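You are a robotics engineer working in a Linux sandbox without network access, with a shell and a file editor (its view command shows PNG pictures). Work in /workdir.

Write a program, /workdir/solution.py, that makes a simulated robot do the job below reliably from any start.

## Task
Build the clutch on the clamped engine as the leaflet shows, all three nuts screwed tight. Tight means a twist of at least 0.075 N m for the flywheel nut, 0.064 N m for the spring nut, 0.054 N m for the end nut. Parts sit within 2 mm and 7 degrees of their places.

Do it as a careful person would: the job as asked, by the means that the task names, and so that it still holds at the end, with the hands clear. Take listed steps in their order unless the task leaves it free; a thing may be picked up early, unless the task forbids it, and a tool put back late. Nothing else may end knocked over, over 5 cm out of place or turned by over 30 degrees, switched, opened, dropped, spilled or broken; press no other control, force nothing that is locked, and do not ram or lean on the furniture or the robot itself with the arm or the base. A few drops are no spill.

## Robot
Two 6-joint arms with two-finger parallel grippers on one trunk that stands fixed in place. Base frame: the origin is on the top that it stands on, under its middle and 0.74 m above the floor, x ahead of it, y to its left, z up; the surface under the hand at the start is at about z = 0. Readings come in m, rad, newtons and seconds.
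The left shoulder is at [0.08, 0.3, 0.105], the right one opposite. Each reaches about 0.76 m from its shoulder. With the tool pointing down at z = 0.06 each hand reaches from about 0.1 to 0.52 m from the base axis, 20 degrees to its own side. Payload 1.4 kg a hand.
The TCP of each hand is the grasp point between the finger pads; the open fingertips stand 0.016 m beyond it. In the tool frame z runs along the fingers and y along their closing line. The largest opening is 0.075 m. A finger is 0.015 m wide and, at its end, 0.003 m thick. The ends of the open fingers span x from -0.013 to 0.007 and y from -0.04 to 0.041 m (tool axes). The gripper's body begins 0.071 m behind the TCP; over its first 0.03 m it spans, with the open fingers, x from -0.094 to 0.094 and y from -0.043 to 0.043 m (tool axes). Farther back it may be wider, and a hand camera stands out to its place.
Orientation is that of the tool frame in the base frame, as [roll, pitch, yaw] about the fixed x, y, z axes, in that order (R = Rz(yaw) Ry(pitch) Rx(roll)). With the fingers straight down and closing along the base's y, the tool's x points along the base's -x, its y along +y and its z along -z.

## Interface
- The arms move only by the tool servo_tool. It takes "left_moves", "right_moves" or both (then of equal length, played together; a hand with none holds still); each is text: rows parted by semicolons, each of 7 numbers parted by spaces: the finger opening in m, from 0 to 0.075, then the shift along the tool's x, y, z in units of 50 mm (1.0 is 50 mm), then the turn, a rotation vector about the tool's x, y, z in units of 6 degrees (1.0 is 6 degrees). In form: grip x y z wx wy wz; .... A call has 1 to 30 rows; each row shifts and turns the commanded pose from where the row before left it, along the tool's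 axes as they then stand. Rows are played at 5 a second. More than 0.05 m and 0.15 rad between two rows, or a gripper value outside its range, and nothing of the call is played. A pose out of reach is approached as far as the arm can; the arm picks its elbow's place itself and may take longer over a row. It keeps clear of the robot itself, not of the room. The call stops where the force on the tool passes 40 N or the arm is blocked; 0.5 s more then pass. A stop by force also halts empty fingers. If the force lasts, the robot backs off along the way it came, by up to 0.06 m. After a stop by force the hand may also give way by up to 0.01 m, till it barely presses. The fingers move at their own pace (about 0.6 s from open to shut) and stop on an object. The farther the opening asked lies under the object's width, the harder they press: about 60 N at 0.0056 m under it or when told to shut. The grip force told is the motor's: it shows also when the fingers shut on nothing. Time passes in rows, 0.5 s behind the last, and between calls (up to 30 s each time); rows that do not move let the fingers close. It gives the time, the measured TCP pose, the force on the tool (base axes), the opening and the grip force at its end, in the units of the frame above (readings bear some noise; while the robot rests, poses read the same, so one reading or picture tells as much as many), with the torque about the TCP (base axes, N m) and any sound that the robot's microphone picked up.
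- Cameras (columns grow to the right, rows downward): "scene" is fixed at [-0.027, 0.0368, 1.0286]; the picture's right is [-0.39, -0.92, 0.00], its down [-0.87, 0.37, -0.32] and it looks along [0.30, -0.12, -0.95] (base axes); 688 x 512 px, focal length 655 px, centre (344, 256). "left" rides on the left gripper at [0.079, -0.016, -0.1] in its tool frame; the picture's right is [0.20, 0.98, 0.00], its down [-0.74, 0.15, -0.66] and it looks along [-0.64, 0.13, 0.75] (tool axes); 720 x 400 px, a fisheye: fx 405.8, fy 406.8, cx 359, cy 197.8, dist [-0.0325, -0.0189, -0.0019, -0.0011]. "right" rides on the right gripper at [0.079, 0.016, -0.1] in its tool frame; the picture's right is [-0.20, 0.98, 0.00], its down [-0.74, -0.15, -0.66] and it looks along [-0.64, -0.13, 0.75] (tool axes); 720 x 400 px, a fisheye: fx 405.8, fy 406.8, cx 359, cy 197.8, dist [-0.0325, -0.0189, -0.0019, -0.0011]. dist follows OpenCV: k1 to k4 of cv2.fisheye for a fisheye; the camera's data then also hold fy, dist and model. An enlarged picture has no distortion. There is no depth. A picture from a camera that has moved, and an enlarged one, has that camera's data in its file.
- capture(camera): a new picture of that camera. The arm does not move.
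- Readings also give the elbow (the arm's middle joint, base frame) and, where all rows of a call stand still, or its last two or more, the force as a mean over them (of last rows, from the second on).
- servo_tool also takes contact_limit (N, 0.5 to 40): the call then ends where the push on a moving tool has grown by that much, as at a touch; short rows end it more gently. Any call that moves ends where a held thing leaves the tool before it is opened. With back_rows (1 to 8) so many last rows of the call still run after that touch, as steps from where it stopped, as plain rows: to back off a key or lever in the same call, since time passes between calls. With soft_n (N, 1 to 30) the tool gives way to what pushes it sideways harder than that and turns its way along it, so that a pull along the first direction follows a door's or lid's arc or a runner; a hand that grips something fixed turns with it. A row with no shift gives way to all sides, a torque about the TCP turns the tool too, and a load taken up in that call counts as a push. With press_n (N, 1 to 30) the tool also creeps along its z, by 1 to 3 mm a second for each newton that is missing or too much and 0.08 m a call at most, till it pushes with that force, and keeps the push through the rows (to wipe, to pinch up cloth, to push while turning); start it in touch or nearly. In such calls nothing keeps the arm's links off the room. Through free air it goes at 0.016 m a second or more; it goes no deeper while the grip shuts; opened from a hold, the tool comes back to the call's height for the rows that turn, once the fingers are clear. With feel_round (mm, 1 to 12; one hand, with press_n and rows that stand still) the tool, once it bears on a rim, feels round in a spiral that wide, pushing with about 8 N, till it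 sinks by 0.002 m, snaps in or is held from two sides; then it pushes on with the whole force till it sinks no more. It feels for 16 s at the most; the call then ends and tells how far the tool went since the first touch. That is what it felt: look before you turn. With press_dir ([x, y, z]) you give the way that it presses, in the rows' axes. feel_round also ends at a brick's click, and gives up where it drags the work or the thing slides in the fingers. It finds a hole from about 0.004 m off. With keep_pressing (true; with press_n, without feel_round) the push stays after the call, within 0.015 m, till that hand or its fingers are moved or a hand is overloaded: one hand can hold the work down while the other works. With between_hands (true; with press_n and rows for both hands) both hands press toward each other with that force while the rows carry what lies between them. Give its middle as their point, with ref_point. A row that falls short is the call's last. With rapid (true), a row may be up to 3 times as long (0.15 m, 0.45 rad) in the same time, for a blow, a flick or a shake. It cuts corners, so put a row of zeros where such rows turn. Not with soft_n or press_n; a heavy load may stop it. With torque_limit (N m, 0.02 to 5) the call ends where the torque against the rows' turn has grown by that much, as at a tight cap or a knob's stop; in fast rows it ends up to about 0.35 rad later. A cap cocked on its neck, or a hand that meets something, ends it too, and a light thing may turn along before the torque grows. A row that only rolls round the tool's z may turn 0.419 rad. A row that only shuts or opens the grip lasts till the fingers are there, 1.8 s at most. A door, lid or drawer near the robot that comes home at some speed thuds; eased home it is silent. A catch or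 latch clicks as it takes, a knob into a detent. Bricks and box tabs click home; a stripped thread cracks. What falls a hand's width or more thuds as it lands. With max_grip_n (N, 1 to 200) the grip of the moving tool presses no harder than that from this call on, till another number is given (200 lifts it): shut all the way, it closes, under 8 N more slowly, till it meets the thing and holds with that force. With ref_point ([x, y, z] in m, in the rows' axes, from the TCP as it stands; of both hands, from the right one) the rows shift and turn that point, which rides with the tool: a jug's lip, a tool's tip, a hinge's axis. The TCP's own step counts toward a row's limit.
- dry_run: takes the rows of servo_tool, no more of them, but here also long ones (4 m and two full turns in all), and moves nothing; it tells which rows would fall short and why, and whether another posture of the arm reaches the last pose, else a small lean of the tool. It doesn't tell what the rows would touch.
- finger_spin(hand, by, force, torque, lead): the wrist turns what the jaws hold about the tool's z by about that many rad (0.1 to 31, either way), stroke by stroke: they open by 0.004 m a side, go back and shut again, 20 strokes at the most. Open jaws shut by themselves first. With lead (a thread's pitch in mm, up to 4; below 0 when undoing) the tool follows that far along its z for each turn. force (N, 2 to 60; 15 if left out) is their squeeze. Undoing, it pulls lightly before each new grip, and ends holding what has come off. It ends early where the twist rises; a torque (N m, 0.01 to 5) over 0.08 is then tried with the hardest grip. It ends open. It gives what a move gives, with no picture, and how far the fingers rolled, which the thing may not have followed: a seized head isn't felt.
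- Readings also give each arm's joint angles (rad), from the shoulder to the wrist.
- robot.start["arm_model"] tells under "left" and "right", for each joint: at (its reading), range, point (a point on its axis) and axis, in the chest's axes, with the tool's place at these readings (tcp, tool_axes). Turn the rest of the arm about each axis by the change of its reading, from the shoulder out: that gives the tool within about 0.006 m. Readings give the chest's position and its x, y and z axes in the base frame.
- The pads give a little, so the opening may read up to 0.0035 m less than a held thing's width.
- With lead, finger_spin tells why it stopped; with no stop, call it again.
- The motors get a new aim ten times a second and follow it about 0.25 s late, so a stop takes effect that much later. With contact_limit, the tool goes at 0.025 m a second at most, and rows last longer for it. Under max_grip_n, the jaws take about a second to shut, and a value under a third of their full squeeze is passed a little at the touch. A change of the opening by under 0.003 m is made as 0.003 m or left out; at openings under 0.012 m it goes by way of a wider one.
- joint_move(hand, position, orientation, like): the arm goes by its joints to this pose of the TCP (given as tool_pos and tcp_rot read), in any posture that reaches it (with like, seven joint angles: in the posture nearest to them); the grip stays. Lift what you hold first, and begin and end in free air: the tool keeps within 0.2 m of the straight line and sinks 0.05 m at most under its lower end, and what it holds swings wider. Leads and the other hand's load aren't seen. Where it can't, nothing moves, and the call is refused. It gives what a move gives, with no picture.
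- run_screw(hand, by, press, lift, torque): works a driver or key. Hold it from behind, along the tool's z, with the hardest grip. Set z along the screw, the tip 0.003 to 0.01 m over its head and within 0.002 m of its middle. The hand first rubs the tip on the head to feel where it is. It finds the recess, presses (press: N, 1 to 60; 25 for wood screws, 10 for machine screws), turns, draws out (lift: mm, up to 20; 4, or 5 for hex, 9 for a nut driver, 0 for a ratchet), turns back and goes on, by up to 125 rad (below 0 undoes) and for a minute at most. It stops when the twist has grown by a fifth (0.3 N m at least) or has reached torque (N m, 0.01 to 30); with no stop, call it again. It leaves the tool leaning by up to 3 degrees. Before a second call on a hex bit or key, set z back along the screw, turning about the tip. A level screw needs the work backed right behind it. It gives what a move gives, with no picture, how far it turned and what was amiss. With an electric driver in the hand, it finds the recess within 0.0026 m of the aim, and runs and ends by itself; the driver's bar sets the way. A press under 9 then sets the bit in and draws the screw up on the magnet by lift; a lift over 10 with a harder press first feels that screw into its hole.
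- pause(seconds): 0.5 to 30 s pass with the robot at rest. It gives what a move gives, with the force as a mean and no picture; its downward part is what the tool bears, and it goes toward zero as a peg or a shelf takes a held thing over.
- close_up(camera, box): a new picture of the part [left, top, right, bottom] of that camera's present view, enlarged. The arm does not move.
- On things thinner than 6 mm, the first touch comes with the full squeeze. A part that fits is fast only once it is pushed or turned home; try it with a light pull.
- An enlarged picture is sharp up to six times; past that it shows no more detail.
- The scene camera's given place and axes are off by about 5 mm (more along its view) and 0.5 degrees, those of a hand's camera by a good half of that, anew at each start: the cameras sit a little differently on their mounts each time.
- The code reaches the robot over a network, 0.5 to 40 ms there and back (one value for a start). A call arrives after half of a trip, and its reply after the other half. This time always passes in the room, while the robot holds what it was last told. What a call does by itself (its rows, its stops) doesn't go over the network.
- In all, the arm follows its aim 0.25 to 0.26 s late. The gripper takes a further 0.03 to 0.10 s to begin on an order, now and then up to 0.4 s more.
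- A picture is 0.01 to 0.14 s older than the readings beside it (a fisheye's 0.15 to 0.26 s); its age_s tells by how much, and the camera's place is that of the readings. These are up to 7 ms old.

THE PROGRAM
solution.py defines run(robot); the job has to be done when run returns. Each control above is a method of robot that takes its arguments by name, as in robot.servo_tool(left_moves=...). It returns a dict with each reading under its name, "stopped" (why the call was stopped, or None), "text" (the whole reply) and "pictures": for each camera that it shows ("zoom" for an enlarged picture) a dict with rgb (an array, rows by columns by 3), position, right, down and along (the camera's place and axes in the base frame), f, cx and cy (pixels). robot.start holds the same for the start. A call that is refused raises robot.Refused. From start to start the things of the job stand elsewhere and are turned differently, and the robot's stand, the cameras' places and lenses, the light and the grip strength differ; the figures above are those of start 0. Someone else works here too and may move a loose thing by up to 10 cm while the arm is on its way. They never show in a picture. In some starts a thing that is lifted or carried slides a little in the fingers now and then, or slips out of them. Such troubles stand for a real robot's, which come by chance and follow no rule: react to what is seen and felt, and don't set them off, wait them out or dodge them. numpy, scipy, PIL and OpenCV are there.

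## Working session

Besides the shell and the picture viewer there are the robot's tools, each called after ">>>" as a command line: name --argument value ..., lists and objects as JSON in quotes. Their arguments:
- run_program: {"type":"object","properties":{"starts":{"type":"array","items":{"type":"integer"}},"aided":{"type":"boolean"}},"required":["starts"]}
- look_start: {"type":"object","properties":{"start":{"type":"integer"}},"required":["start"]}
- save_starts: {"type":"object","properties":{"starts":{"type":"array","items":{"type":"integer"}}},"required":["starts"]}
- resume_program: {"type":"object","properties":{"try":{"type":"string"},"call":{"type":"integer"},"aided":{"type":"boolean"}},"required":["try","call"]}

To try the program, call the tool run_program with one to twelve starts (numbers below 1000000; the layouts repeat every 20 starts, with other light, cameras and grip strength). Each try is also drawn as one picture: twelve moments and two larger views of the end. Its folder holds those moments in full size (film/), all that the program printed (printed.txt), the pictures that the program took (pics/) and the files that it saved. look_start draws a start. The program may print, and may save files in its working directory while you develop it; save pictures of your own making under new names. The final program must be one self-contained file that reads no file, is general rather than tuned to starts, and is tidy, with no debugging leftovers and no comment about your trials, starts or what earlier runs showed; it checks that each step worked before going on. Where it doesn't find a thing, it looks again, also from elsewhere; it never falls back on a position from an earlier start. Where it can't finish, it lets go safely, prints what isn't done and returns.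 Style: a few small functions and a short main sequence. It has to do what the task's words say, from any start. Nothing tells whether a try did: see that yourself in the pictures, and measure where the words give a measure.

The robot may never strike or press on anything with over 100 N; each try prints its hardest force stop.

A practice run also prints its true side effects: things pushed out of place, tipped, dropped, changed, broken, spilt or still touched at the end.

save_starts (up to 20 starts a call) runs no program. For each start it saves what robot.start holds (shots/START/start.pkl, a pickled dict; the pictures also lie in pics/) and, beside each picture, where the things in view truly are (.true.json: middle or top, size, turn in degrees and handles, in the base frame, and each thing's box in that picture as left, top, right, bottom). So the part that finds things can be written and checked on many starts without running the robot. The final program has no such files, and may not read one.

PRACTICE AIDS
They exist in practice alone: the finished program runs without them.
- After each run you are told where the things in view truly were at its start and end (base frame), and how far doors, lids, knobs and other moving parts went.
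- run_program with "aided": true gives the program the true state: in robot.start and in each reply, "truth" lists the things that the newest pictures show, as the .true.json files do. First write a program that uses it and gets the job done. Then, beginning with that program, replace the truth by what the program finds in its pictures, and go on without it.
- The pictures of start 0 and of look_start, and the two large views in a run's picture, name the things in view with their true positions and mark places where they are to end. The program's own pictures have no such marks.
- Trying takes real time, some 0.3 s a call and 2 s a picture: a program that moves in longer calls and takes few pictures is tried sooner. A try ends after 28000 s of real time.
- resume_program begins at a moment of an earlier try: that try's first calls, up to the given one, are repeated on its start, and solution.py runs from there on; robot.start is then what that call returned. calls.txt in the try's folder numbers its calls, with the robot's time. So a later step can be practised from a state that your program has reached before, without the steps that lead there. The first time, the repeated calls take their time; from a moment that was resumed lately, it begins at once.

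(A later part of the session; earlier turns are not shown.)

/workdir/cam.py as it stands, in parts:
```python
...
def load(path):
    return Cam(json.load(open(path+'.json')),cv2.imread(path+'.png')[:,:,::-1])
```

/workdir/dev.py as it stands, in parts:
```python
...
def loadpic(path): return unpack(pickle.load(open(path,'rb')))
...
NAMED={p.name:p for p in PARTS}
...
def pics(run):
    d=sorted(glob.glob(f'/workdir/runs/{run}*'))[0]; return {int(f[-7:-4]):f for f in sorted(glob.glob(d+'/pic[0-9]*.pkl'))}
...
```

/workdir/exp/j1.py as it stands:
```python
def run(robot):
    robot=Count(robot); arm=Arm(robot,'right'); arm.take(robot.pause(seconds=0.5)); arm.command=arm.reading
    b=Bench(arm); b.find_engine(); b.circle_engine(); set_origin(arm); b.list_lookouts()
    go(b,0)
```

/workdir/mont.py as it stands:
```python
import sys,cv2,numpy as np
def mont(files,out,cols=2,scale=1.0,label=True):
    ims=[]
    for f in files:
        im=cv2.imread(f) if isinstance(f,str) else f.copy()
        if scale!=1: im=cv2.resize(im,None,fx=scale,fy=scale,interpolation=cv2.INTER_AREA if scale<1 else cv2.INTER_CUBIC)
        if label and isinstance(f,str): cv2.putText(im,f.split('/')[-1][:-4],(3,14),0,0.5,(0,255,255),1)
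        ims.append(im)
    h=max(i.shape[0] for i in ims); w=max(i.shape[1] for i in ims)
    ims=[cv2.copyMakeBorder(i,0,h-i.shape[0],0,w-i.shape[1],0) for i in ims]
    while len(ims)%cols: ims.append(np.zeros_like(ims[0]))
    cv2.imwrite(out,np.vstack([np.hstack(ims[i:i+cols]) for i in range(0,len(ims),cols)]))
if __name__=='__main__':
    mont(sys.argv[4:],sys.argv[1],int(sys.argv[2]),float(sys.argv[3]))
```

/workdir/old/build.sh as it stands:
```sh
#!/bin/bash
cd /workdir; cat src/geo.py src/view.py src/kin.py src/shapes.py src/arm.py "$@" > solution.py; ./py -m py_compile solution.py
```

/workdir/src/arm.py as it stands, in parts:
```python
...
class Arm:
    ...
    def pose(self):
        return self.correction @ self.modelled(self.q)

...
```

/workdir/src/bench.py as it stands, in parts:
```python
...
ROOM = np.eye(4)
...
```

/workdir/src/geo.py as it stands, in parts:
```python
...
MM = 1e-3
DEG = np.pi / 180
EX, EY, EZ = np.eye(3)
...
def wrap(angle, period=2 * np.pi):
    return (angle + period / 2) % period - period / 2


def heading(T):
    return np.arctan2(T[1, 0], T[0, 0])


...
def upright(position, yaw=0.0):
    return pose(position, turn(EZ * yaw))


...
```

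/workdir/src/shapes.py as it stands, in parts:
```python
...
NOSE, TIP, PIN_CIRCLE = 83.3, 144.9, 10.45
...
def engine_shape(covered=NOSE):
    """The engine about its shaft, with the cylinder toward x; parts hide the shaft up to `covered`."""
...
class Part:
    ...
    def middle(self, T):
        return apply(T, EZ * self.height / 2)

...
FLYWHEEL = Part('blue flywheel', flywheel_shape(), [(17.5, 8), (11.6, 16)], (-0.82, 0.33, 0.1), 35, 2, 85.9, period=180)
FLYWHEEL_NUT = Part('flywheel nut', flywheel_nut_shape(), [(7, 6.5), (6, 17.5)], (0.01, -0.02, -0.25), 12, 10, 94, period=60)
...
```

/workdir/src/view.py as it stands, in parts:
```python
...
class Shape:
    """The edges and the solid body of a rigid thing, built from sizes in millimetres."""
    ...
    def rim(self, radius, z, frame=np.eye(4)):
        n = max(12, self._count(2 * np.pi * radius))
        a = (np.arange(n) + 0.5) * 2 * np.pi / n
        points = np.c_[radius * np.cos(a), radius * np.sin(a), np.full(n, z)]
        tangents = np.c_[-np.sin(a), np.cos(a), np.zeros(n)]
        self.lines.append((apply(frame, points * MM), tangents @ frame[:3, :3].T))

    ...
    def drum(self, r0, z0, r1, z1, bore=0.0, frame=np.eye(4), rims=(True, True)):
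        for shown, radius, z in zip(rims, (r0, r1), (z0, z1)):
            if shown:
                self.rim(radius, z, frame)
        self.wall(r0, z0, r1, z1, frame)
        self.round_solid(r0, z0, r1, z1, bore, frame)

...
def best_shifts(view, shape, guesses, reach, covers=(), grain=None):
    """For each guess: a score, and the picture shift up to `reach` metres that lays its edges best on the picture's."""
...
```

View /workdir/v/a.png

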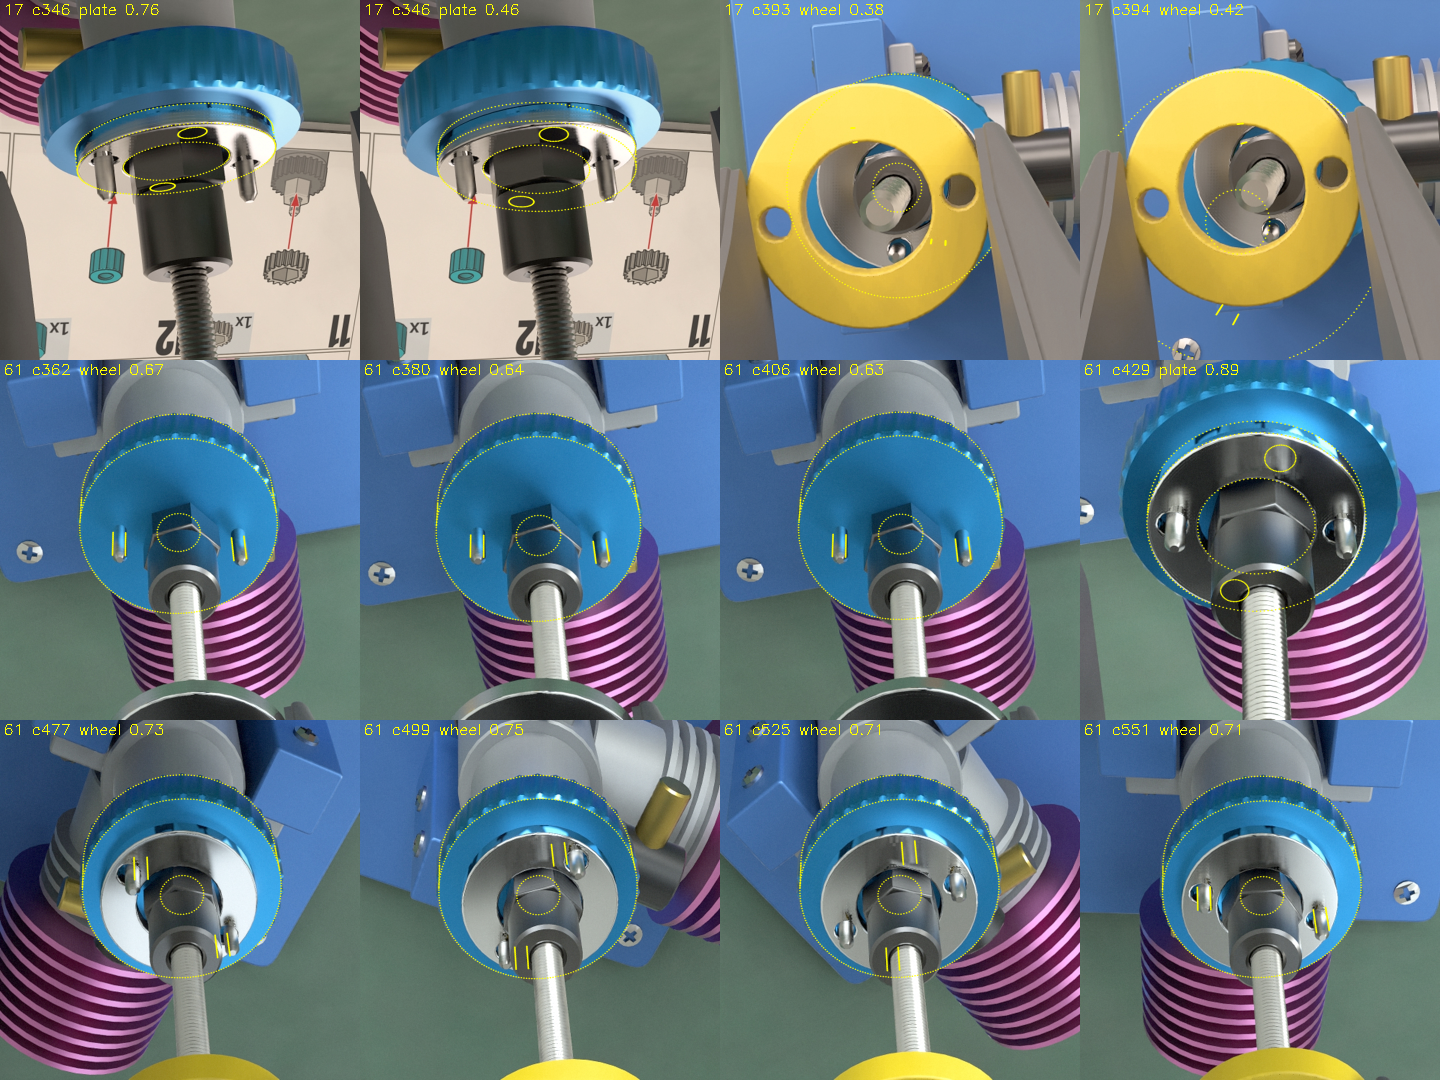

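```bash
cd /workdir; cat > /tmp/pins.py <<'EOF'
import sys; sys.path.insert(0,'/workdir')
from dev import *
data=[]
for d in sorted(glob.glob('/workdir/runs/03[0-6]_*')):
    seen=set(); plate_on=False; nut_on=False
    for i,f in pics(os.path.basename(d)+'*').items() if False else [(int(f[-7:-4]),f) for f in sorted(glob.glob(d+'/pic[0-9]*.pkl'))]:
        m=pickle.load(open(f,'rb'))
        if m.get('what')!='seat' or m['truth'] is None or m['call'] in seen: continue
        seen.add(m['call'])
        if m['name']=='flywheel nut' or '035' in d: nut_on=True
        if m['name']=='pressure plate' and m['truth']['tilt']<2: plate_on=True
        if m['name'] in('blue flywheel','pressure plate') and nut_on and m['truth']['tilt']<2 and m['quality']>0.5:
            data.append((f,m['name'],plate_on,m['truth']['yaw']))
pickle.dump(data,open('/tmp/pins.pkl','wb')); print(len(data),sum(d[2] for d in data))
EOF
./py /tmp/pins.py; cat > /tmp/pins2.py <<'EOF'
import sys; sys.path.insert(0,'/workdir')
from dev import *
data=pickle.load(open('/tmp/pins.pkl','rb'))
def pins_shape(low,hole,tip):
    s = Shape(0.15)
    for side in (-1, 1):
        F=pose(EX * side * PIN_CIRCLE * MM)
        s.drum(1.1, low, 1.1, 15.3, frame=F, rims=(False, False))
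        if hole: s.spacing=0.3; s.rim(1.84, 10.8, F); s.spacing=0.15
        if tip: s.rim(tip,16,F)
    return s
views=[(loadpic(f),n,p,y,f) for f,n,p,y in data]
for hole,tip,reach,grain in ((0,0,0.3,0.15),(1,0,0.3,0.15),(0,0.6,0.3,0.15),(1,0.6,0.3,0.15),(1,0.6,0.5,0.25),(1,0,0.5,0.25)):
    out=[]
    for v,name,plate,yaw,f in views:
        T=v.meta['fit']; part=NAMED[name]
        eye, ray = v.pose[:3, 3], part.middle(T) - v.pose[:3, 3]
        B=T@pose(-EZ*(part.seat-FLYWHEEL.seat)); B=B@upright(0,-heading(B))
        sh=pins_shape(11.2 if plate else 8.5,hole and plate,tip)
        covers=[(FLYWHEEL_NUT.shape,B@pose(EZ*(0.094-0.0859))),(engine_shape(),ROOM)]
        yaws=np.arange(0,180,2)*DEG
        sc=np.array([s for s,_ in best_shifts(v,sh,[B@upright(0,a) for a in yaws],reach*MM,covers,grain*MM)])
        sm=(np.roll(sc,1)+sc+np.roll(sc,-1))/3
        k=sm.argmax(); other=sm[np.abs(wrap(yaws-yaws[k],np.pi))>14*DEG].max()
        out.append((wrap(yaws[k]-yaw*DEG,np.pi)/DEG,sm[k],other,plate))
    o=np.array(out)
    for p in (0,1):
        e=o[o[:,3]==p]; good=np.abs(e[:,0])<5
        print(hole,tip,reach,grain,'plate',p,'n',len(e),'bad',(~good).sum(),'rms',np.sqrt((e[good,0]**2).mean()).round(1),'score',np.percentile(e[good,1],[0,10,50]),'margin',np.percentile(e[good,1]-e[good,2],[0,10,50]),e[~good,:3].round(2).tolist()[:5])
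EOF
./py /tmp/pins2.py
```

```text
87 54
0 0 0.3 0.15 plate 0 n 33 bad 0 rms 1.6 score [0.52 0.64 0.74] margin [0.06 0.15 0.26] []
0 0 0.3 0.15 plate 1 n 54 bad 11 rms 2.5 score [0.47 0.54 0.61] margin [0.   0.07 0.18] [[10.0, 0.72, 0.61], [8.0, 0.77, 0.42], [-76.0, 0.35, 0.26], [-11.0, 0.72, 0.6], [-51.0, 0.53, 0.45]]
1 0 0.3 0.15 plate 0 n 33 bad 0 rms 1.6 score [0.52 0.64 0.74] margin [0.06 0.15 0.26] []
1 0 0.3 0.15 plate 1 n 54 bad 3 rms 1.9 score [0.21 0.42 0.49] margin [0.   0.05 0.16] [[10.0, 0.5, 0.45], [7.0, 0.47, 0.31], [-13.0, 0.46, 0.42]]
0 0.6 0.3 0.15 plate 0 n 33 bad 0 rms 1.5 score [0.47 0.55 0.63] margin [0.1  0.14 0.23] []
0 0.6 0.3 0.15 plate 1 n 54 bad 7 rms 2.1 score [0.38 0.42 0.48] margin [0.02 0.05 0.14] [[10.0, 0.56, 0.47], [-76.0, 0.25, 0.2], [-11.0, 0.55, 0.44], [-51.0, 0.4, 0.37], [38.0, 0.39, 0.34]]
1 0.6 0.3 0.15 plate 0 n 33 bad 0 rms 1.5 score [0.47 0.55 0.63] margin [0.1  0.14 0.23] []
1 0.6 0.3 0.15 plate 1 n 54 bad 1 rms 1.8 score [0.17 0.36 0.42] margin [0.   0.04 0.13] [[10.0, 0.42, 0.39]]
1 0.6 0.5 0.25 plate 0 n 33 bad 2 rms 1.6 score [0.46 0.56 0.62] margin [0.01 0.1  0.18] [[25.0, 0.61, 0.6], [10.0, 0.54, 0.47]]
1 0.6 0.5 0.25 plate 1 n 54 bad 9 rms 2.4 score [0.33 0.36 0.42] margin [0.01 0.05 0.09] [[31.0, 0.48, 0.44], [10.0, 0.44, 0.4], [-5.0, 0.56, 0.29], [-8.0, 0.22, 0.21], [-51.0, 0.34, 0.33]]
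1 0 0.5 0.25 plate 0 n 33 bad 2 rms 1.8 score [0.52 0.65 0.72] margin [0.   0.09 0.2 ] [[25.0, 0.75, 0.69], [10.0, 0.63, 0.55]]
1 0 0.5 0.25 plate 1 n 54 bad 14 rms 2.2 score [0.39 0.43 0.49] margin [0.01 0.04 0.11] [[31.0, 0.55, 0.53], [10.0, 0.49, 0.46], [6.0, 0.41, 0.36], [-5.0, 0.61, 0.32], [6.0, 0.57, 0.39]]
```

```bash
cd /workdir; ls; wc -l src/*.py exp/dbg.py exp/j1.py; cat build.sh; cat ed.py
```

```text
__pycache__
arm0.py
build.sh
cam.py
dev.py
ed.py
exp
kin.py
lg
mont.py
old
pics
py
runs
shots
solution.py
src
start0
v
  250 src/arm.py
  239 src/bench.py
  159 src/find.py
   90 src/geo.py
  536 src/job.py
  124 src/kin.py
  207 src/shapes.py
  266 src/view.py
   54 exp/dbg.py
    4 exp/j1.py
 1929 total
#!/bin/bash
cd /workdir; cat src/geo.py src/view.py src/kin.py src/shapes.py src/arm.py src/bench.py src/find.py $(ls src/job.py 2>/dev/null) exp/dbg.py "$@" > solution.py; ./py -m py_compile solution.py
def sub(f,a,b,n=1):
    f=f if '/' in f else f'src/{f}.py'
    s=open(f).read(); assert s.count(a)>=1,(f,a); assert n==0 or s.count(a)==1,('many',f,a); open(f,'w').write(s.replace(a,b))
def between(f,a,b,new):
    f=f if '/' in f else f'src/{f}.py'
    s=open(f).read(); i=s.index(a); j=s.index(b,i) if b else len(s); open(f,'w').write(s[:i]+new+s[j:])
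```

```bash
cd /workdir; cat src/job.py
```

```text
# ---------------------------------------------------------------- planning grips

Grip = namedtuple('Grip', 'cost hand opening way')
OVER_TIP = (TIP + 7) * MM
LEANS = -35 * DEG, 47 * DEG


def hand_at(point, yaw, lean, deep=0.0):
    """A hand pose with the fingertips `deep` beyond a point."""
    return leaning_hand(point, yaw, lean) @ pose([-2 * MM * np.clip(lean / 0.3, -1, 1), 0, deep - FINGERTIP])


def lowest_fingertip(hand):
    return apply(hand, [[7 * MM, 0, FINGERTIP], [-6 * MM, 0, FINGERTIP]])[:, 2].min()


def rest_height(part):
    """Where a part's foot comes to rest when it is put on the shaft."""
    return part.seat + THREAD * (part in TIGHT)


def strain(arm, poses, obstacles, opening, slack, gap):
    """A cost for going through hand poses, infinite if one leaves less slack in the joints or less gap than given."""
    postures = [arm.posture(poses[0])]
    while len(postures) < len(poses) and arm.chain.slack(postures[-1]) >= slack:
        postures.append(arm.posture(poses[len(postures)], postures[-1]))
    least = min(arm.chain.slack(q) for q in postures)
    if least < slack:
        return np.inf
    room = arm.gaps(postures, obstacles, opening).min()
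    cramped = np.interp(room - gap, [0, 1.5 * MM, 4.5 * MM], [2.3, 0.3, 0], left=np.inf)
    return cramped + 0.2 * abs(postures[0][5]) + 4 * max(0.25 - least, 0)


def best_seat(bench, part, hand, slack):
    """The cost and the part's yaw of the best way down the shaft for a hand pose in the part's frame."""
    yaws = np.arange(0, 2 * np.pi - 0.01, part.period if part in KEYS else 15 * DEG)
    yaws += heading(bench.built[KEYS[part]]) if part in KEYS else bench.outward(np.zeros(3)) - heading(hand @ pose(R=DOWN))
    obstacles = bench.obstacles(part)
    return min((strain(bench.arm, [upright(EZ * z, yaw) @ hand for z in (OVER_TIP, rest_height(part) + 3 * MM)],
                       obstacles, part.girth + 12 * MM, slack, -2 * MM), yaw) for yaw in yaws)


def ways_to_grip(part, T):
    """Yield a cost, a hand pose in the part's frame and the width there, for a part at pose T."""
    if T[2, 2] > 0.7:
        for lean in np.array([0, 10, 20, 30, 40, -15, -30]) * DEG:
            for yaw in np.arange(0, 360, 15) * DEG:
                for higher in (0, 2 * MM) if part.height > 6 * MM else (0,):
                    across_pins = 0.5 * np.cos(yaw) ** 2 * (KEYS.get(part) is FLYWHEEL)
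                    yield 2 * abs(lean) + 150 * higher + across_pins, hand_at(EZ * (part.tips + higher), yaw, lean), part.girth
    else:
        along = np.arctan2(T[1, 2], T[0, 2])
        for lean in np.array([0, 10, -10, 20, -20, 28, -28, -33, 36, 40, 44]) * DEG:
            for yaw in (along, along + np.pi):
                yield 3 + abs(lean), inverse(T) @ hand_at(part.middle(T), yaw + np.pi / 2, lean, 2 * MM), part.height
                for share in (0.56, 0.75, 0.35):
                    for aside in np.array([0, 12, -12, 22, -22, 30, -30]) * DEG:
                        hand = hand_at(apply(T, EZ * share * part.height), yaw, lean, (2.5 - 2 * abs(aside)) * MM)
                        yield abs(lean) + 4 * abs(aside) + 6 * abs(share - 0.56), upright(0, aside) @ inverse(T) @ hand, 2 * part.radius


def approach(bench, part, T, hand, width, obstacles):
    """The best way to bring the open fingers round a part, as a grip; its cost is infinite if there is none."""
    arm, H, best = bench.arm, T @ hand, Grip(np.inf, hand, 0, EZ)
    on_peg = T[2, 3] > 13 * MM and T[2, 2] > 0.99
    ways = [EZ * max(0.035, 0.055 - T[2, 3]), EZ * 0.025] + [-0.04 * H[:3, 2]] * (not on_peg)
    for rank, way in enumerate([EZ * (OVER_TIP - T[2, 3])] if T[2, 3] > NOSE * MM else ways):
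        sight = np.linspace(part.middle(T), (pose(way) @ H @ arm.mount)[:3, 3], 20)[2:]
        hidden = 3 * (clearance(ENGINE_BODY, sight, 0) < 4 * MM)
        for spare in np.array([16, 10, 6]) * MM:
            cost = strain(arm, [pose(way * s) @ H for s in (0, 0.3, 0.65, 1)], obstacles, width + spare, 0.06, 0)
            if cost < np.inf:
                best = min(best, Grip(cost + hidden + 0.3 * rank + 60 * (16 * MM - spare), hand, width + spare, way), key=lambda g: g.cost)
            if best.cost < 0.6:
                return best
    return best


def best_grip(bench, part, T, after):
    """The cheapest grip on a part at pose T, or None; `after` gives the cost of going on from a hand pose on it."""
    arm, obstacles, best = bench.arm, bench.obstacles(part), Grip(np.inf, None, 0, EZ)
    for cost, hand, width in sorted(ways_to_grip(part, T), key=lambda way: way[0]):
        cost += sum(2 for H in bench.failed_grips if np.linalg.norm(untwist(inverse(H) @ T @ hand) * [20, 20, 20, 1, 1, 1]) < 0.4)
        if cost < best.cost and arm.chain.slack(arm.posture(T @ hand)) > 0.06 and (cost := cost + after(hand)) < best.cost:
            grip = approach(bench, part, T, hand, width, obstacles)
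            if cost + grip.cost < best.cost and arm.may_go(pose(grip.way) @ T @ hand, T @ hand, grip.opening):
                best = grip._replace(cost=cost + grip.cost)
    return best if best.cost < np.inf else None


def direct_grip(bench, part, T):
    """A grip with which a part can go straight on the shaft, or None."""
    known = {}

    def after(hand):
        key = tuple(np.round(hand[2] if part not in KEYS else hand.ravel(), 4))
        if key not in known:
            known[key] = best_seat(bench, part, hand, 0.1)[0]
        return known[key]

    return best_grip(bench, part, T, after) if T[2, 2] > 0.7 else None


def upright_lean(hand):
    """The lean with which a hand with this pose on a part holds the part upright."""
    return np.pi / 2 if abs(hand[2, 1]) > 0.5 else np.arctan2(-hand[2, 0], -hand[2, 2])


def tilt_left(hand):
    """How far a part stays tilted when a hand with this pose on it leans as far as it can."""
    return abs(upright_lean(hand) - np.clip(upright_lean(hand), *LEANS))


def standing_grip(bench, part, T):
    """A grip with which a part can be stood on the mat, or None."""
    return best_grip(bench, part, T, lambda hand: 8 * tilt_left(hand) if tilt_left(hand) < 20 * DEG else np.inf)


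def free_spots(bench):
    """Points of the mat with room round them, the handiest first."""
    points = GROUND[::7, ::7][bench.bare[::7, ::7] & bench.in_work_area(GROUND[::7, ::7])]
    room = clearance([thing for thing in bench.obstacles() if thing[2][0] < 1], points[:, None] + 4 * MM * EZ, 0)
    radius = np.linalg.norm((points - apply(bench.arm.base, bench.arm.chain.points[0]))[:, :2], axis=1)
    spots = []
    for i in np.argsort(0.15 * np.abs(radius - 0.3) - np.minimum(room, 0.07)):
        if room[i] > 0.03 and all(np.linalg.norm(points[i] - spot) > 0.04 for spot in spots):
            spots.append(points[i])
    return spots[:8]


def best_lay(bench, part):
    """A pose on the mat for the part in hand from which the job can go on, standing if the grip allows."""
    arm, hand = bench.arm, inverse(bench.arm.held)
    stands = tilt_left(hand) < 24 * DEG
    lean = np.clip(upright_lean(hand) if stands else wrap(upright_lean(hand) - np.pi / 2, np.pi), *LEANS)
    lay = part.resting((leaning_hand(0, 0, lean) @ arm.held)[:3, :3])
    lay[2, 3] += max(0, -lowest_fingertip(lay @ hand))
    obstacles, best = bench.obstacles(), (np.inf, None)
    for spot in free_spots(bench):
        for T in (upright(spot, yaw) @ lay for yaw in np.arange(0, 360, 15) * DEG):
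            poses, opening = [pose(EZ * z) @ T @ hand for z in (0.03, 0)], arm.width + 16 * MM
            cost = strain(arm, poses, obstacles, opening, 0.08, 0)
            if cost < best[0] and arm.may_go(*poses, opening):
                grip = direct_grip(bench, part, upright(spot, heading(T))) if stands else standing_grip(bench, part, T)
                best = min(best, (cost + (grip.cost if grip else 20), T), key=lambda found: found[0])
        if best[0] < 5:
            break
    if best[1] is None:
        raise Trouble(f'there is no room to set the {part.name} down')
    return best[1]


# ---------------------------------------------------------------- taking and setting down

def travel(bench, T):
    bench.arm.correction = np.eye(4)
    bench.arm.travel(T, bench.obstacles() + [slab(30)])


def plan_grip(bench, part):
    T = bench.loose[part]
    grip = direct_grip(bench, part, T) or standing_grip(bench, part, T) or best_grip(bench, part, T, lambda hand: 0)
    if grip is None:
        bench.misses[part].append(part.middle(bench.loose.pop(part)))
        raise Trouble(f'there is no way to grip the {part.name}')
    note(part.name, 'grip', round(grip.cost, 2), 'lean', round(angle_between((T @ grip.hand)[:3, 2], -EZ) / DEG), 'open', grip.opening, grip.way)  #dbg
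    bench.last_grip = T @ grip.hand
    return grip


def look_in_hand(bench, threaded=False):
    """Measure how the part sits between the fingers; once it is threaded, the things under it make its turn hard to see."""
    arm, part = bench.arm, bench.arm.part
    guess, doubt = arm.pose @ arm.held, np.r_[[1.5 * MM] * 3, 0.04, 0.04, 0.015 if threaded else 0.1]
    view = arm.look(apply(guess, [[0, 0, 0], EZ * part.height]), part.radius + 7 * MM)

    def fit(guesses, reach, doubt):
        T, quality = match(view, part, guesses, reach, bench.covers(part), doubt)
        return T, quality - 0.15 * max(abs(part.middle(inverse(arm.pose) @ T)[1]) / MM - 1.3, 0)

    T, quality = fit([guess], 3 * MM, doubt)
    if quality < 0.72:
        tipped = [arm.pose @ pose(EZ * 0.012, turn(EY * tip * DEG)) @ pose(-EZ * 0.012) @ arm.held for tip in range(-40, 41, 10)]
        T, quality = max((T, quality + 0.05), fit(tipped, 8 * MM, 3 * doubt), key=lambda found: found[1])
    note('  held', round(quality, 2), untwist(inverse(guess) @ T) / U6, 'y', round(part.middle(inverse(arm.pose) @ T)[1] / MM, 2), arm.width, versus(part, T)); keep(view, 'held', name=part.name, fit=T, quality=quality, hand=arm.pose)  #dbg
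    if quality < 0.55:
        raise Trouble(f'the {part.name} is not seen in the fingers')
    if part is SPRING:  # the fingers hide its sides, so the picture does not tell its distance
        ray = unit(part.middle(T) - view.pose[:3, 3])
        T = pose(ray * (ray @ (part.middle(guess) - part.middle(T)))) @ T
    held, middle = inverse(arm.pose) @ T, part.middle(inverse(arm.pose) @ T)
    square = turn_onto(held[:3, 2], held[:3, 2] * [1, 0, 1]) if abs(held[1, 2]) < 0.15 else np.eye(3)
    arm.held = pose(middle, square) @ pose(-middle) @ held


def close_on(arm, part, T):
    """Shut the fingers on a part at pose T."""
    arm.grip(0, max_grip_n=15 if part is SPRING else 25)
    arm.grip(0)
    arm.part, arm.held = part, inverse(arm.pose) @ T


def come_over(bench, part):
    """Take the open hand over a loose part and look at it; returns the grip, fitted to what is seen."""
    for _ in range(4):
        planned, grip = bench.loose[part], plan_grip(bench, part)
        bench.arm.grip(grip.opening)
        travel(bench, pose(grip.way) @ planned @ grip.hand)
        if np.hypot(*planned[:2, 3]) < 0.09:
            bench.fix()
        T = inspect(bench, part, 9 * MM)
        change = untwist(inverse(planned) @ T)
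        if np.linalg.norm(change[:3]) < 7 * MM and np.linalg.norm(change[3:5]) < 6 * DEG and abs(change[5]) < 8 * DEG:
            break
    shifted = pose(part.middle(T) - part.middle(planned)) @ planned
    return grip._replace(hand=inverse(T) @ shifted @ grip.hand) if T[2, 2] < 0.7 else grip


def pick(bench, part):
    """Take a loose part, looking at it again on the way down and once it is lifted."""
    arm, grip, T = bench.arm, come_over(bench, part), bench.loose[part]
    near = pose(unit(grip.way) * np.clip(part.height - part.tips, 8 * MM, 12 * MM)) @ T @ grip.hand
    arm.glide(pose(grip.way) @ T @ grip.hand)
    if arm.glide(near, step=6 * MM, contact_limit=18):
        raise Trouble(f'something is in the way to the {part.name}')
    arm.nudge(near)
    H = pose(part.middle(inspect(bench, part, 3 * MM)) - part.middle(T)) @ T @ grip.hand
    arm.glide(H, step=4 * MM)
    arm.settle(H, 0.8 * MM)
    note('  at', untwist(inverse(H) @ arm.pose) / U6, arm.force)  #dbg
    if np.linalg.norm((arm.pose - H)[:3, 3] * [1, 1, 0.7]) > 3.5 * MM:
        arm.glide(pose(grip.way) @ arm.pose, step=6 * MM)
        raise Trouble(f'the fingers do not get round the {part.name}')
    close_on(arm, part, bench.loose.pop(part))
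    arm.glide(pose(grip.way) @ arm.pose, step=6 * MM)
    look_in_hand(bench)


def open_up(arm, opening):
    arm.part, arm.command = None, arm.reading
    arm.grip(opening)


def set_down(bench):
    """Set the part in hand on a free spot of the mat."""
    arm, part = bench.arm, bench.arm.part
    T = best_lay(bench, part)
    note('lay', part.middle(T) / MM, 'tilt', round(angle_between(T[:3, 2], EZ) / DEG))  #dbg
    H = T @ inverse(arm.held)
    travel(bench, pose(EZ * 0.03) @ H)
    arm.glide(pose(EZ * 4 * MM) @ H, step=6 * MM, contact_limit=10)
    arm.nudge(pose(EZ * 3 * MM) @ H)
    arm.glide(pose(-EZ * 4 * MM) @ H, step=2 * MM, rest=2)
    note('  down', untwist(inverse(T) @ arm.pose @ arm.held) / U6, arm.force)  #dbg
    open_up(arm, arm.width + 16 * MM)
    arm.glide(pose(EZ * 0.03) @ arm.pose, step=6 * MM)
    bench.loose[part] = upright([*T[:2, 3], 0], heading(T)) if T[2, 2] > 0.7 else T
    inspect(bench, part, 12 * MM)


# ---------------------------------------------------------------- building on the shaft

def line_up(bench, S, tolerance):
    """Bring the part in hand to pose S on the shaft's axis, by pictures of it and of the engine."""
    arm = bench.arm
    arm.glide(S @ inverse(arm.held), step=4 * MM)
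    arm.nudge(S @ inverse(arm.held))
    look_in_hand(bench, S[2, 3] < TIP * MM)
    for k in range(5):
        bench.fix(learn=k == 0)
        off = untwist(inverse(S) @ arm.pose @ arm.held)
        note('  off', off / U6, versus(arm.part, arm.pose @ arm.held))  #dbg
        if np.hypot(*off[:2]) < tolerance and np.abs(off[3:]).max() < 1.5 * DEG:
            return
        arm.settle(S @ inverse(arm.held), 0.5 * MM, 2)


def press_down(arm, S, z):
    """Lower the part in hand along the axis of S to the height z, circling if it catches; returns whether it got there."""
    def aim(height, side=(0, 0)):
        return upright([*S[:2, 3] + side, height], heading(S)) @ inverse(arm.held)

    def height():
        return (arm.pose @ arm.held)[2, 3]

    for size in (0, 1.8 * MM, 3.5 * MM):
        if size:
            poses = [aim(height() - 4 * MM, size * np.sin(a / 6) * np.array([np.cos(a), np.sin(a)])) for a in np.arange(24) * np.pi / 4]
            arm.play([arm.chain.forward(arm.posture(T, arm.q)) for T in poses])
        arm.glide(aim(z - 2 * MM), step=3 * MM, contact_limit=10)
        note('  pressed', size / MM, round(z / MM, 1), round(height() / MM, 1), arm.force, versus(arm.part, arm.pose @ arm.held), 'at', (turn(-EZ * heading(arm.base) - EZ * arm.q[0] * arm.chain.axes[0, 2]) @ (arm.pose @ arm.held)[:3, 3])[:2] / MM)  #dbg
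        if height() < z + 2.5 * MM:
            return True
    return False


def lowest_reach(bench):
    """How low the foot of the part in hand can go before the fingertips land on what is built."""
    part = bench.arm.part
    tops = [other.seat + top * MM for other in bench.built for radius, top in other.body if radius * MM > part.girth / 2 + 0.5 * MM]
    return max(tops, default=NOSE * MM * (part is COLLET)) - lowest_fingertip(inverse(bench.arm.held))


def still_level(bench):
    """Whether the part in hand has not been tipped in the fingers."""
    before = bench.arm.held
    look_in_hand(bench, True)
    return angle_between(before[:3, 2], bench.arm.held[:3, 2]) < 4.5 * DEG


def pass_edge(bench, yaw, side, edge, end, tolerance):
    """Take the part in hand past an edge on the shaft and on toward the height `end`; returns whether it passed."""
    arm = bench.arm
    S = upright(side * unit(arm.pose[:3, 0] * [1, 1, 0]) + EZ * (edge + 3.5 * MM), yaw)
    line_up(bench, S, tolerance)
    end = max(end, lowest_reach(bench))
    passed = press_down(arm, S, max(edge - 6 * MM, end))
    if passed and end < edge - 6 * MM:
        press_down(arm, upright(0, yaw), end)
    return passed


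def take_down(bench, yaw, side):
    """Lower the part in hand from over the shaft's tip to its place, aiming to one side; returns whether it got there."""
    arm, part = bench.arm, bench.arm.part
    if not part.meets:
        return pass_edge(bench, yaw, side, TIP * MM, rest_height(part), 0.6 * MM)
    pass_edge(bench, yaw, 0, TIP * MM, part.meets + 3.5 * MM, 1.0 * MM)
    if (arm.pose @ arm.held)[2, 3] > part.meets + 7.5 * MM:
        return False
    return pass_edge(bench, yaw, side, part.meets, part.seat, 0.5 * MM) and (part not in KEYS or still_level(bench))


def put_on_shaft(bench):
    """Thread the part in hand on the shaft and let it go in its place; returns whether that worked with this grip."""
    arm, part = bench.arm, bench.arm.part
    for side in np.array([0, 0, 1, -1, 2, -2]) * MM:
        hand = inverse(arm.held)
        cost, yaw = best_seat(bench, part, hand, 0.03)
        if cost == np.inf or tilt_left(hand) or abs(hand[2, 1]) > 0.1:
            break
        travel(bench, upright(EZ * OVER_TIP, yaw) @ hand)
        try:
            if take_down(bench, yaw, side):
                open_up(arm, arm.width + 12 * MM)
                return True
            back_off(bench)
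        finally:
            if arm.part is None:
                bench.built[part] = upright(EZ * rest_height(part), yaw)
        look_in_hand(bench)
        if part in KEYS:  # rubbing on it may have turned it
            measure_on_shaft(bench, KEYS[part])
    return False


def fit_on_shaft(bench, part, view, top, slant):
    """The pose and quality of the best fit of a part on the shaft up to the height `top`, level or at a slant."""
    tilts = [turn(slant * turn(EZ * side * np.pi / 4)[0]) for side in range(8 if slant else 1)]
    guesses = [pose(EZ * z, R) @ upright(0, heading(bench.built[part])) for z in np.arange(part.seat, top, 2.5 * MM) for R in tilts]
    doubt = np.r_[0.7 * MM, 0.7 * MM, 2 * MM, 0.02, 0.02, 0.1] + slant * np.r_[3 * MM, 3 * MM, 0, 0.4, 0.4, 0]
    T, quality = match(view, part, guesses, 2 * MM, bench.covers(part)[1:], doubt)
    eye, ray = view.pose[:3, 3], part.middle(T) - view.pose[:3, 3]
    middle = eye - ray * (eye[:2] @ ray[:2]) / (ray[:2] @ ray[:2])
    note('  on shaft', part.name, slant, round(quality, 2), round(colour_of(bench, view, part, T), 2), untwist(T) / U6, 'z', round((middle[2] - part.height / 2) / MM, 1), versus(part, upright(EZ * (middle[2] - part.height / 2), heading(T)))); keep(view, 'seat', name=part.name, fit=T, quality=quality)  #dbg
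    if slant:
        return T, (quality - 0.08) * (np.hypot(*part.middle(T)[:2]) < 4.5 * MM and colour_of(bench, view, part, T) > 0.15)
    return upright(EZ * (middle[2] - part.height / 2), heading(T)), quality * (np.hypot(*middle[:2]) < 2.5 * MM)


def measure_on_shaft(bench, part, may_slant=False):
    """Find how high a part sits on the shaft and how it is turned; returns whether it is seen there."""
    bench.fix(learn=True)
    for top in (bench.built[part][2, 3] + 10 * MM, TIP * MM + 3 * MM):
        view = bench.arm.look([EZ * part.seat, EZ * (top + part.height)], part.radius + 4 * MM)
        T, quality = fit_on_shaft(bench, part, view, top, 0)
        if may_slant and quality < 0.78:
            T, quality = max((T, quality), fit_on_shaft(bench, part, view, top, 16 * DEG), key=lambda fit: fit[1])
        if quality > 0.52:
            bench.built[part] = T
            return True
    return False


def sweep(arm, start, end, **options):
    """Turn the hand round the shaft; start and end give the fingertips' height, the yaw and the lean."""
    q, path = arm.q, []
    for z, yaw, lean in np.linspace(start, end, int(np.abs(np.subtract(end, start)) @ [15, 8, 8]) + 2)[1:]:
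        q = arm.posture(hand_at(EZ * z, yaw, lean), q)
        path.append(arm.chain.forward(q))
    return arm.play(path, **options)


def round_shaft(bench):
    """The fingertips' height, the yaw and the lean of the hand at the shaft."""
    H, out = bench.arm.pose, bench.outward(np.zeros(3))
    return apply(H, EZ * FINGERTIP)[2], out + wrap(heading(H @ pose(R=DOWN)) - out), np.arcsin(-H[2, 0])


def widest_stroke(bench, z):
    """How far the hand can turn to either side round the shaft with its fingertips at the height z, and its lean for that."""
    arm, out = bench.arm, bench.outward(np.zeros(3))
    for span, lean in ((1.7, 0), (1.7, 0.1), (1.35, 0.2), (1.0, 0.25), (0.7, 0.35)):
        if all(arm.chain.slack(arm.posture(hand_at(EZ * z, out + yaw, lean))) > 0.03 for yaw in (-span, 0, span)):
            break
    return span, lean


def face_shaft(bench, z, side=0.0):
    """Turn the open hand round the shaft until its camera looks from the shoulder's side, or that far beside it."""
    sweep(bench.arm, round_shaft(bench), (z, bench.outward(np.zeros(3)) + side, max(widest_stroke(bench, z)[1], 0.1)))


def stroke(bench, part, z, force, limit):
    """Grip a nut with the fingertips at the height z and turn it clockwise.

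    Returns how far it may have sunk, and whether the twist grew to the limit.
    """
    arm, out, (span, lean) = bench.arm, bench.outward(np.zeros(3)), widest_stroke(bench, z)
    start, sunk = (z, out + span, lean), PITCH * span / np.pi
    sweep(arm, round_shaft(bench), start)
    arm.settle(hand_at(EZ * z, out + span, lean), 1 * MM, 3)
    at = apply(arm.pose, EZ * FINGERTIP) / MM  #dbg
    arm.grip(0, max_grip_n=force)
    arm.grip(0)
    squeeze = arm.reply['right_finger_force']  #dbg
    stop = sweep(arm, start, (z - sunk, out - span, lean), torque_limit=limit)
    held = abs(arm.width - part.girth) < 3.5 * MM
    note('  stroke', span, lean, round(force), round(limit, 3), stop and stop[11:17], arm.width, squeeze, 'yaw', round((round_shaft(bench)[1] - out) / DEG), at, apply(arm.pose, EZ * FINGERTIP) / MM, round(z / MM, 1), truth_of(part))  #dbg
    open_up(arm, part.girth + 13 * MM)
    return sunk * held, held and 'torque' in (stop or '')


def tighten(bench, part):
    """Screw a nut down, stroke by stroke, until the twist has twice grown well over what is asked."""
    z, limit, stops, idle = bench.built[part][2, 3], 1.5 * TIGHT[part], 0, 0
    while stops < 2 and idle < 10:
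        force = 1.5 * limit / (FRICTION * part.girth) * min(1.15 ** idle, 1.6)
        sunk, stopped = stroke(bench, part, z + part.tips + 1 * MM, force, limit)
        z, stops = max(z - sunk, part.seat), (stops + 1) * stopped
        idle += (z == part.seat or not sunk) and not stopped
    face_shaft(bench, z + part.tips + 1 * MM)
    if not measure_on_shaft(bench, part) or bench.built[part][2, 3] > part.seat + 2.2 * MM or stops < 2:
        raise Trouble(f'the {part.name} is not tight yet')


def leave_shaft(bench):
    """Open the fingers wide and rise over the shaft's tip."""
    arm = bench.arm
    arm.grip(0.055)
    z, yaw, lean = round_shaft(bench)
    H = pose(EZ * max(OVER_TIP + 3 * MM - z, 0)) @ arm.pose
    if arm.chain.slack(arm.posture(H, arm.q)) > 0:
        arm.glide(H, step=10 * MM)
    else:
        sweep(arm, (z, yaw, lean), (OVER_TIP + 3 * MM, bench.outward(np.zeros(3)), 0.3))


def seen_on_shaft(bench, part):
    """Look for a part on the shaft, if need be from other sides too."""
    for side in (0, 0.7, -0.7):
        z, _, lean = round_shaft(bench)
        if side or lean < -0.1:
            face_shaft(bench, z, side)
        if measure_on_shaft(bench, part, True):
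            return True
    return False


def secure(bench, part):
    """See that a part has come to its place on the shaft, and screw it tight if it is a nut."""
    bench.arm.grip(part.girth + 20 * MM)
    if not seen_on_shaft(bench, part):
        del bench.built[part]
        raise Trouble(f'the {part.name} is not on the shaft')
    if bench.built[part][2, 3] > rest_height(part) + 2.5 * MM or angle_between(bench.built[part][:3, 2], EZ) > 7 * DEG:
        bench.loose[part] = bench.built.pop(part)
        raise Trouble(f'the {part.name} has not come down to its place')
    if part in TIGHT:
        bench.arm.correction = np.eye(4)
        tighten(bench, part)
    if part is FLYWHEEL_NUT:
        measure_on_shaft(bench, FLYWHEEL)
    if part is PLATE:
        bench.built[FLYWHEEL] = upright(bench.built[FLYWHEEL][:3, 3], heading(bench.built[PLATE]))


def back_off(bench):
    """If the hand is round the shaft, take it, and what it holds, up over the tip."""
    arm = bench.arm
    if np.hypot(*apply(arm.pose, EZ * FINGERTIP)[:2]) > 20 * MM:
        return
    if arm.part:
        arm.glide(pose(EZ * max(OVER_TIP - (arm.pose @ arm.held)[2, 3], 0)) @ arm.pose, step=6 * MM)
    else:
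        leave_shaft(bench)


def advance(bench, part):
    """Take the next step with a part; returns whether it is done."""
    arm = bench.arm
    if arm.part:
        set_down(bench)
    if part not in bench.built:
        if part not in bench.loose:
            locate(bench, part)
        pick(bench, part)
        if not put_on_shaft(bench):
            return False
    secure(bench, part)
    return True


def install(bench, part):
    """Get one part to its place, starting over from wherever a mishap leaves it."""
    for _ in range(20):
        try:
            back_off(bench)
            if advance(bench, part):
                return
        except (Trouble, bench.arm.robot.Refused) as trouble:
            note('TROUBLE', trouble, truth_of(part))  #dbg
            print(f'Trying again: {trouble}.')
            bench.failed_grips.append(bench.last_grip)
    raise Trouble(f'the {part.name} could not be fitted')


def withdraw(bench):
    """Set down whatever is still in the fingers and take the hand well clear of the work."""
    arm = bench.arm
    back_off(bench)
    if arm.part:
        set_down(bench)
    place = apply(arm.base, [0.25, -0.3, 0.195])
    travel(bench, leaning_hand(place, bench.outward(place), 15 * DEG))
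```

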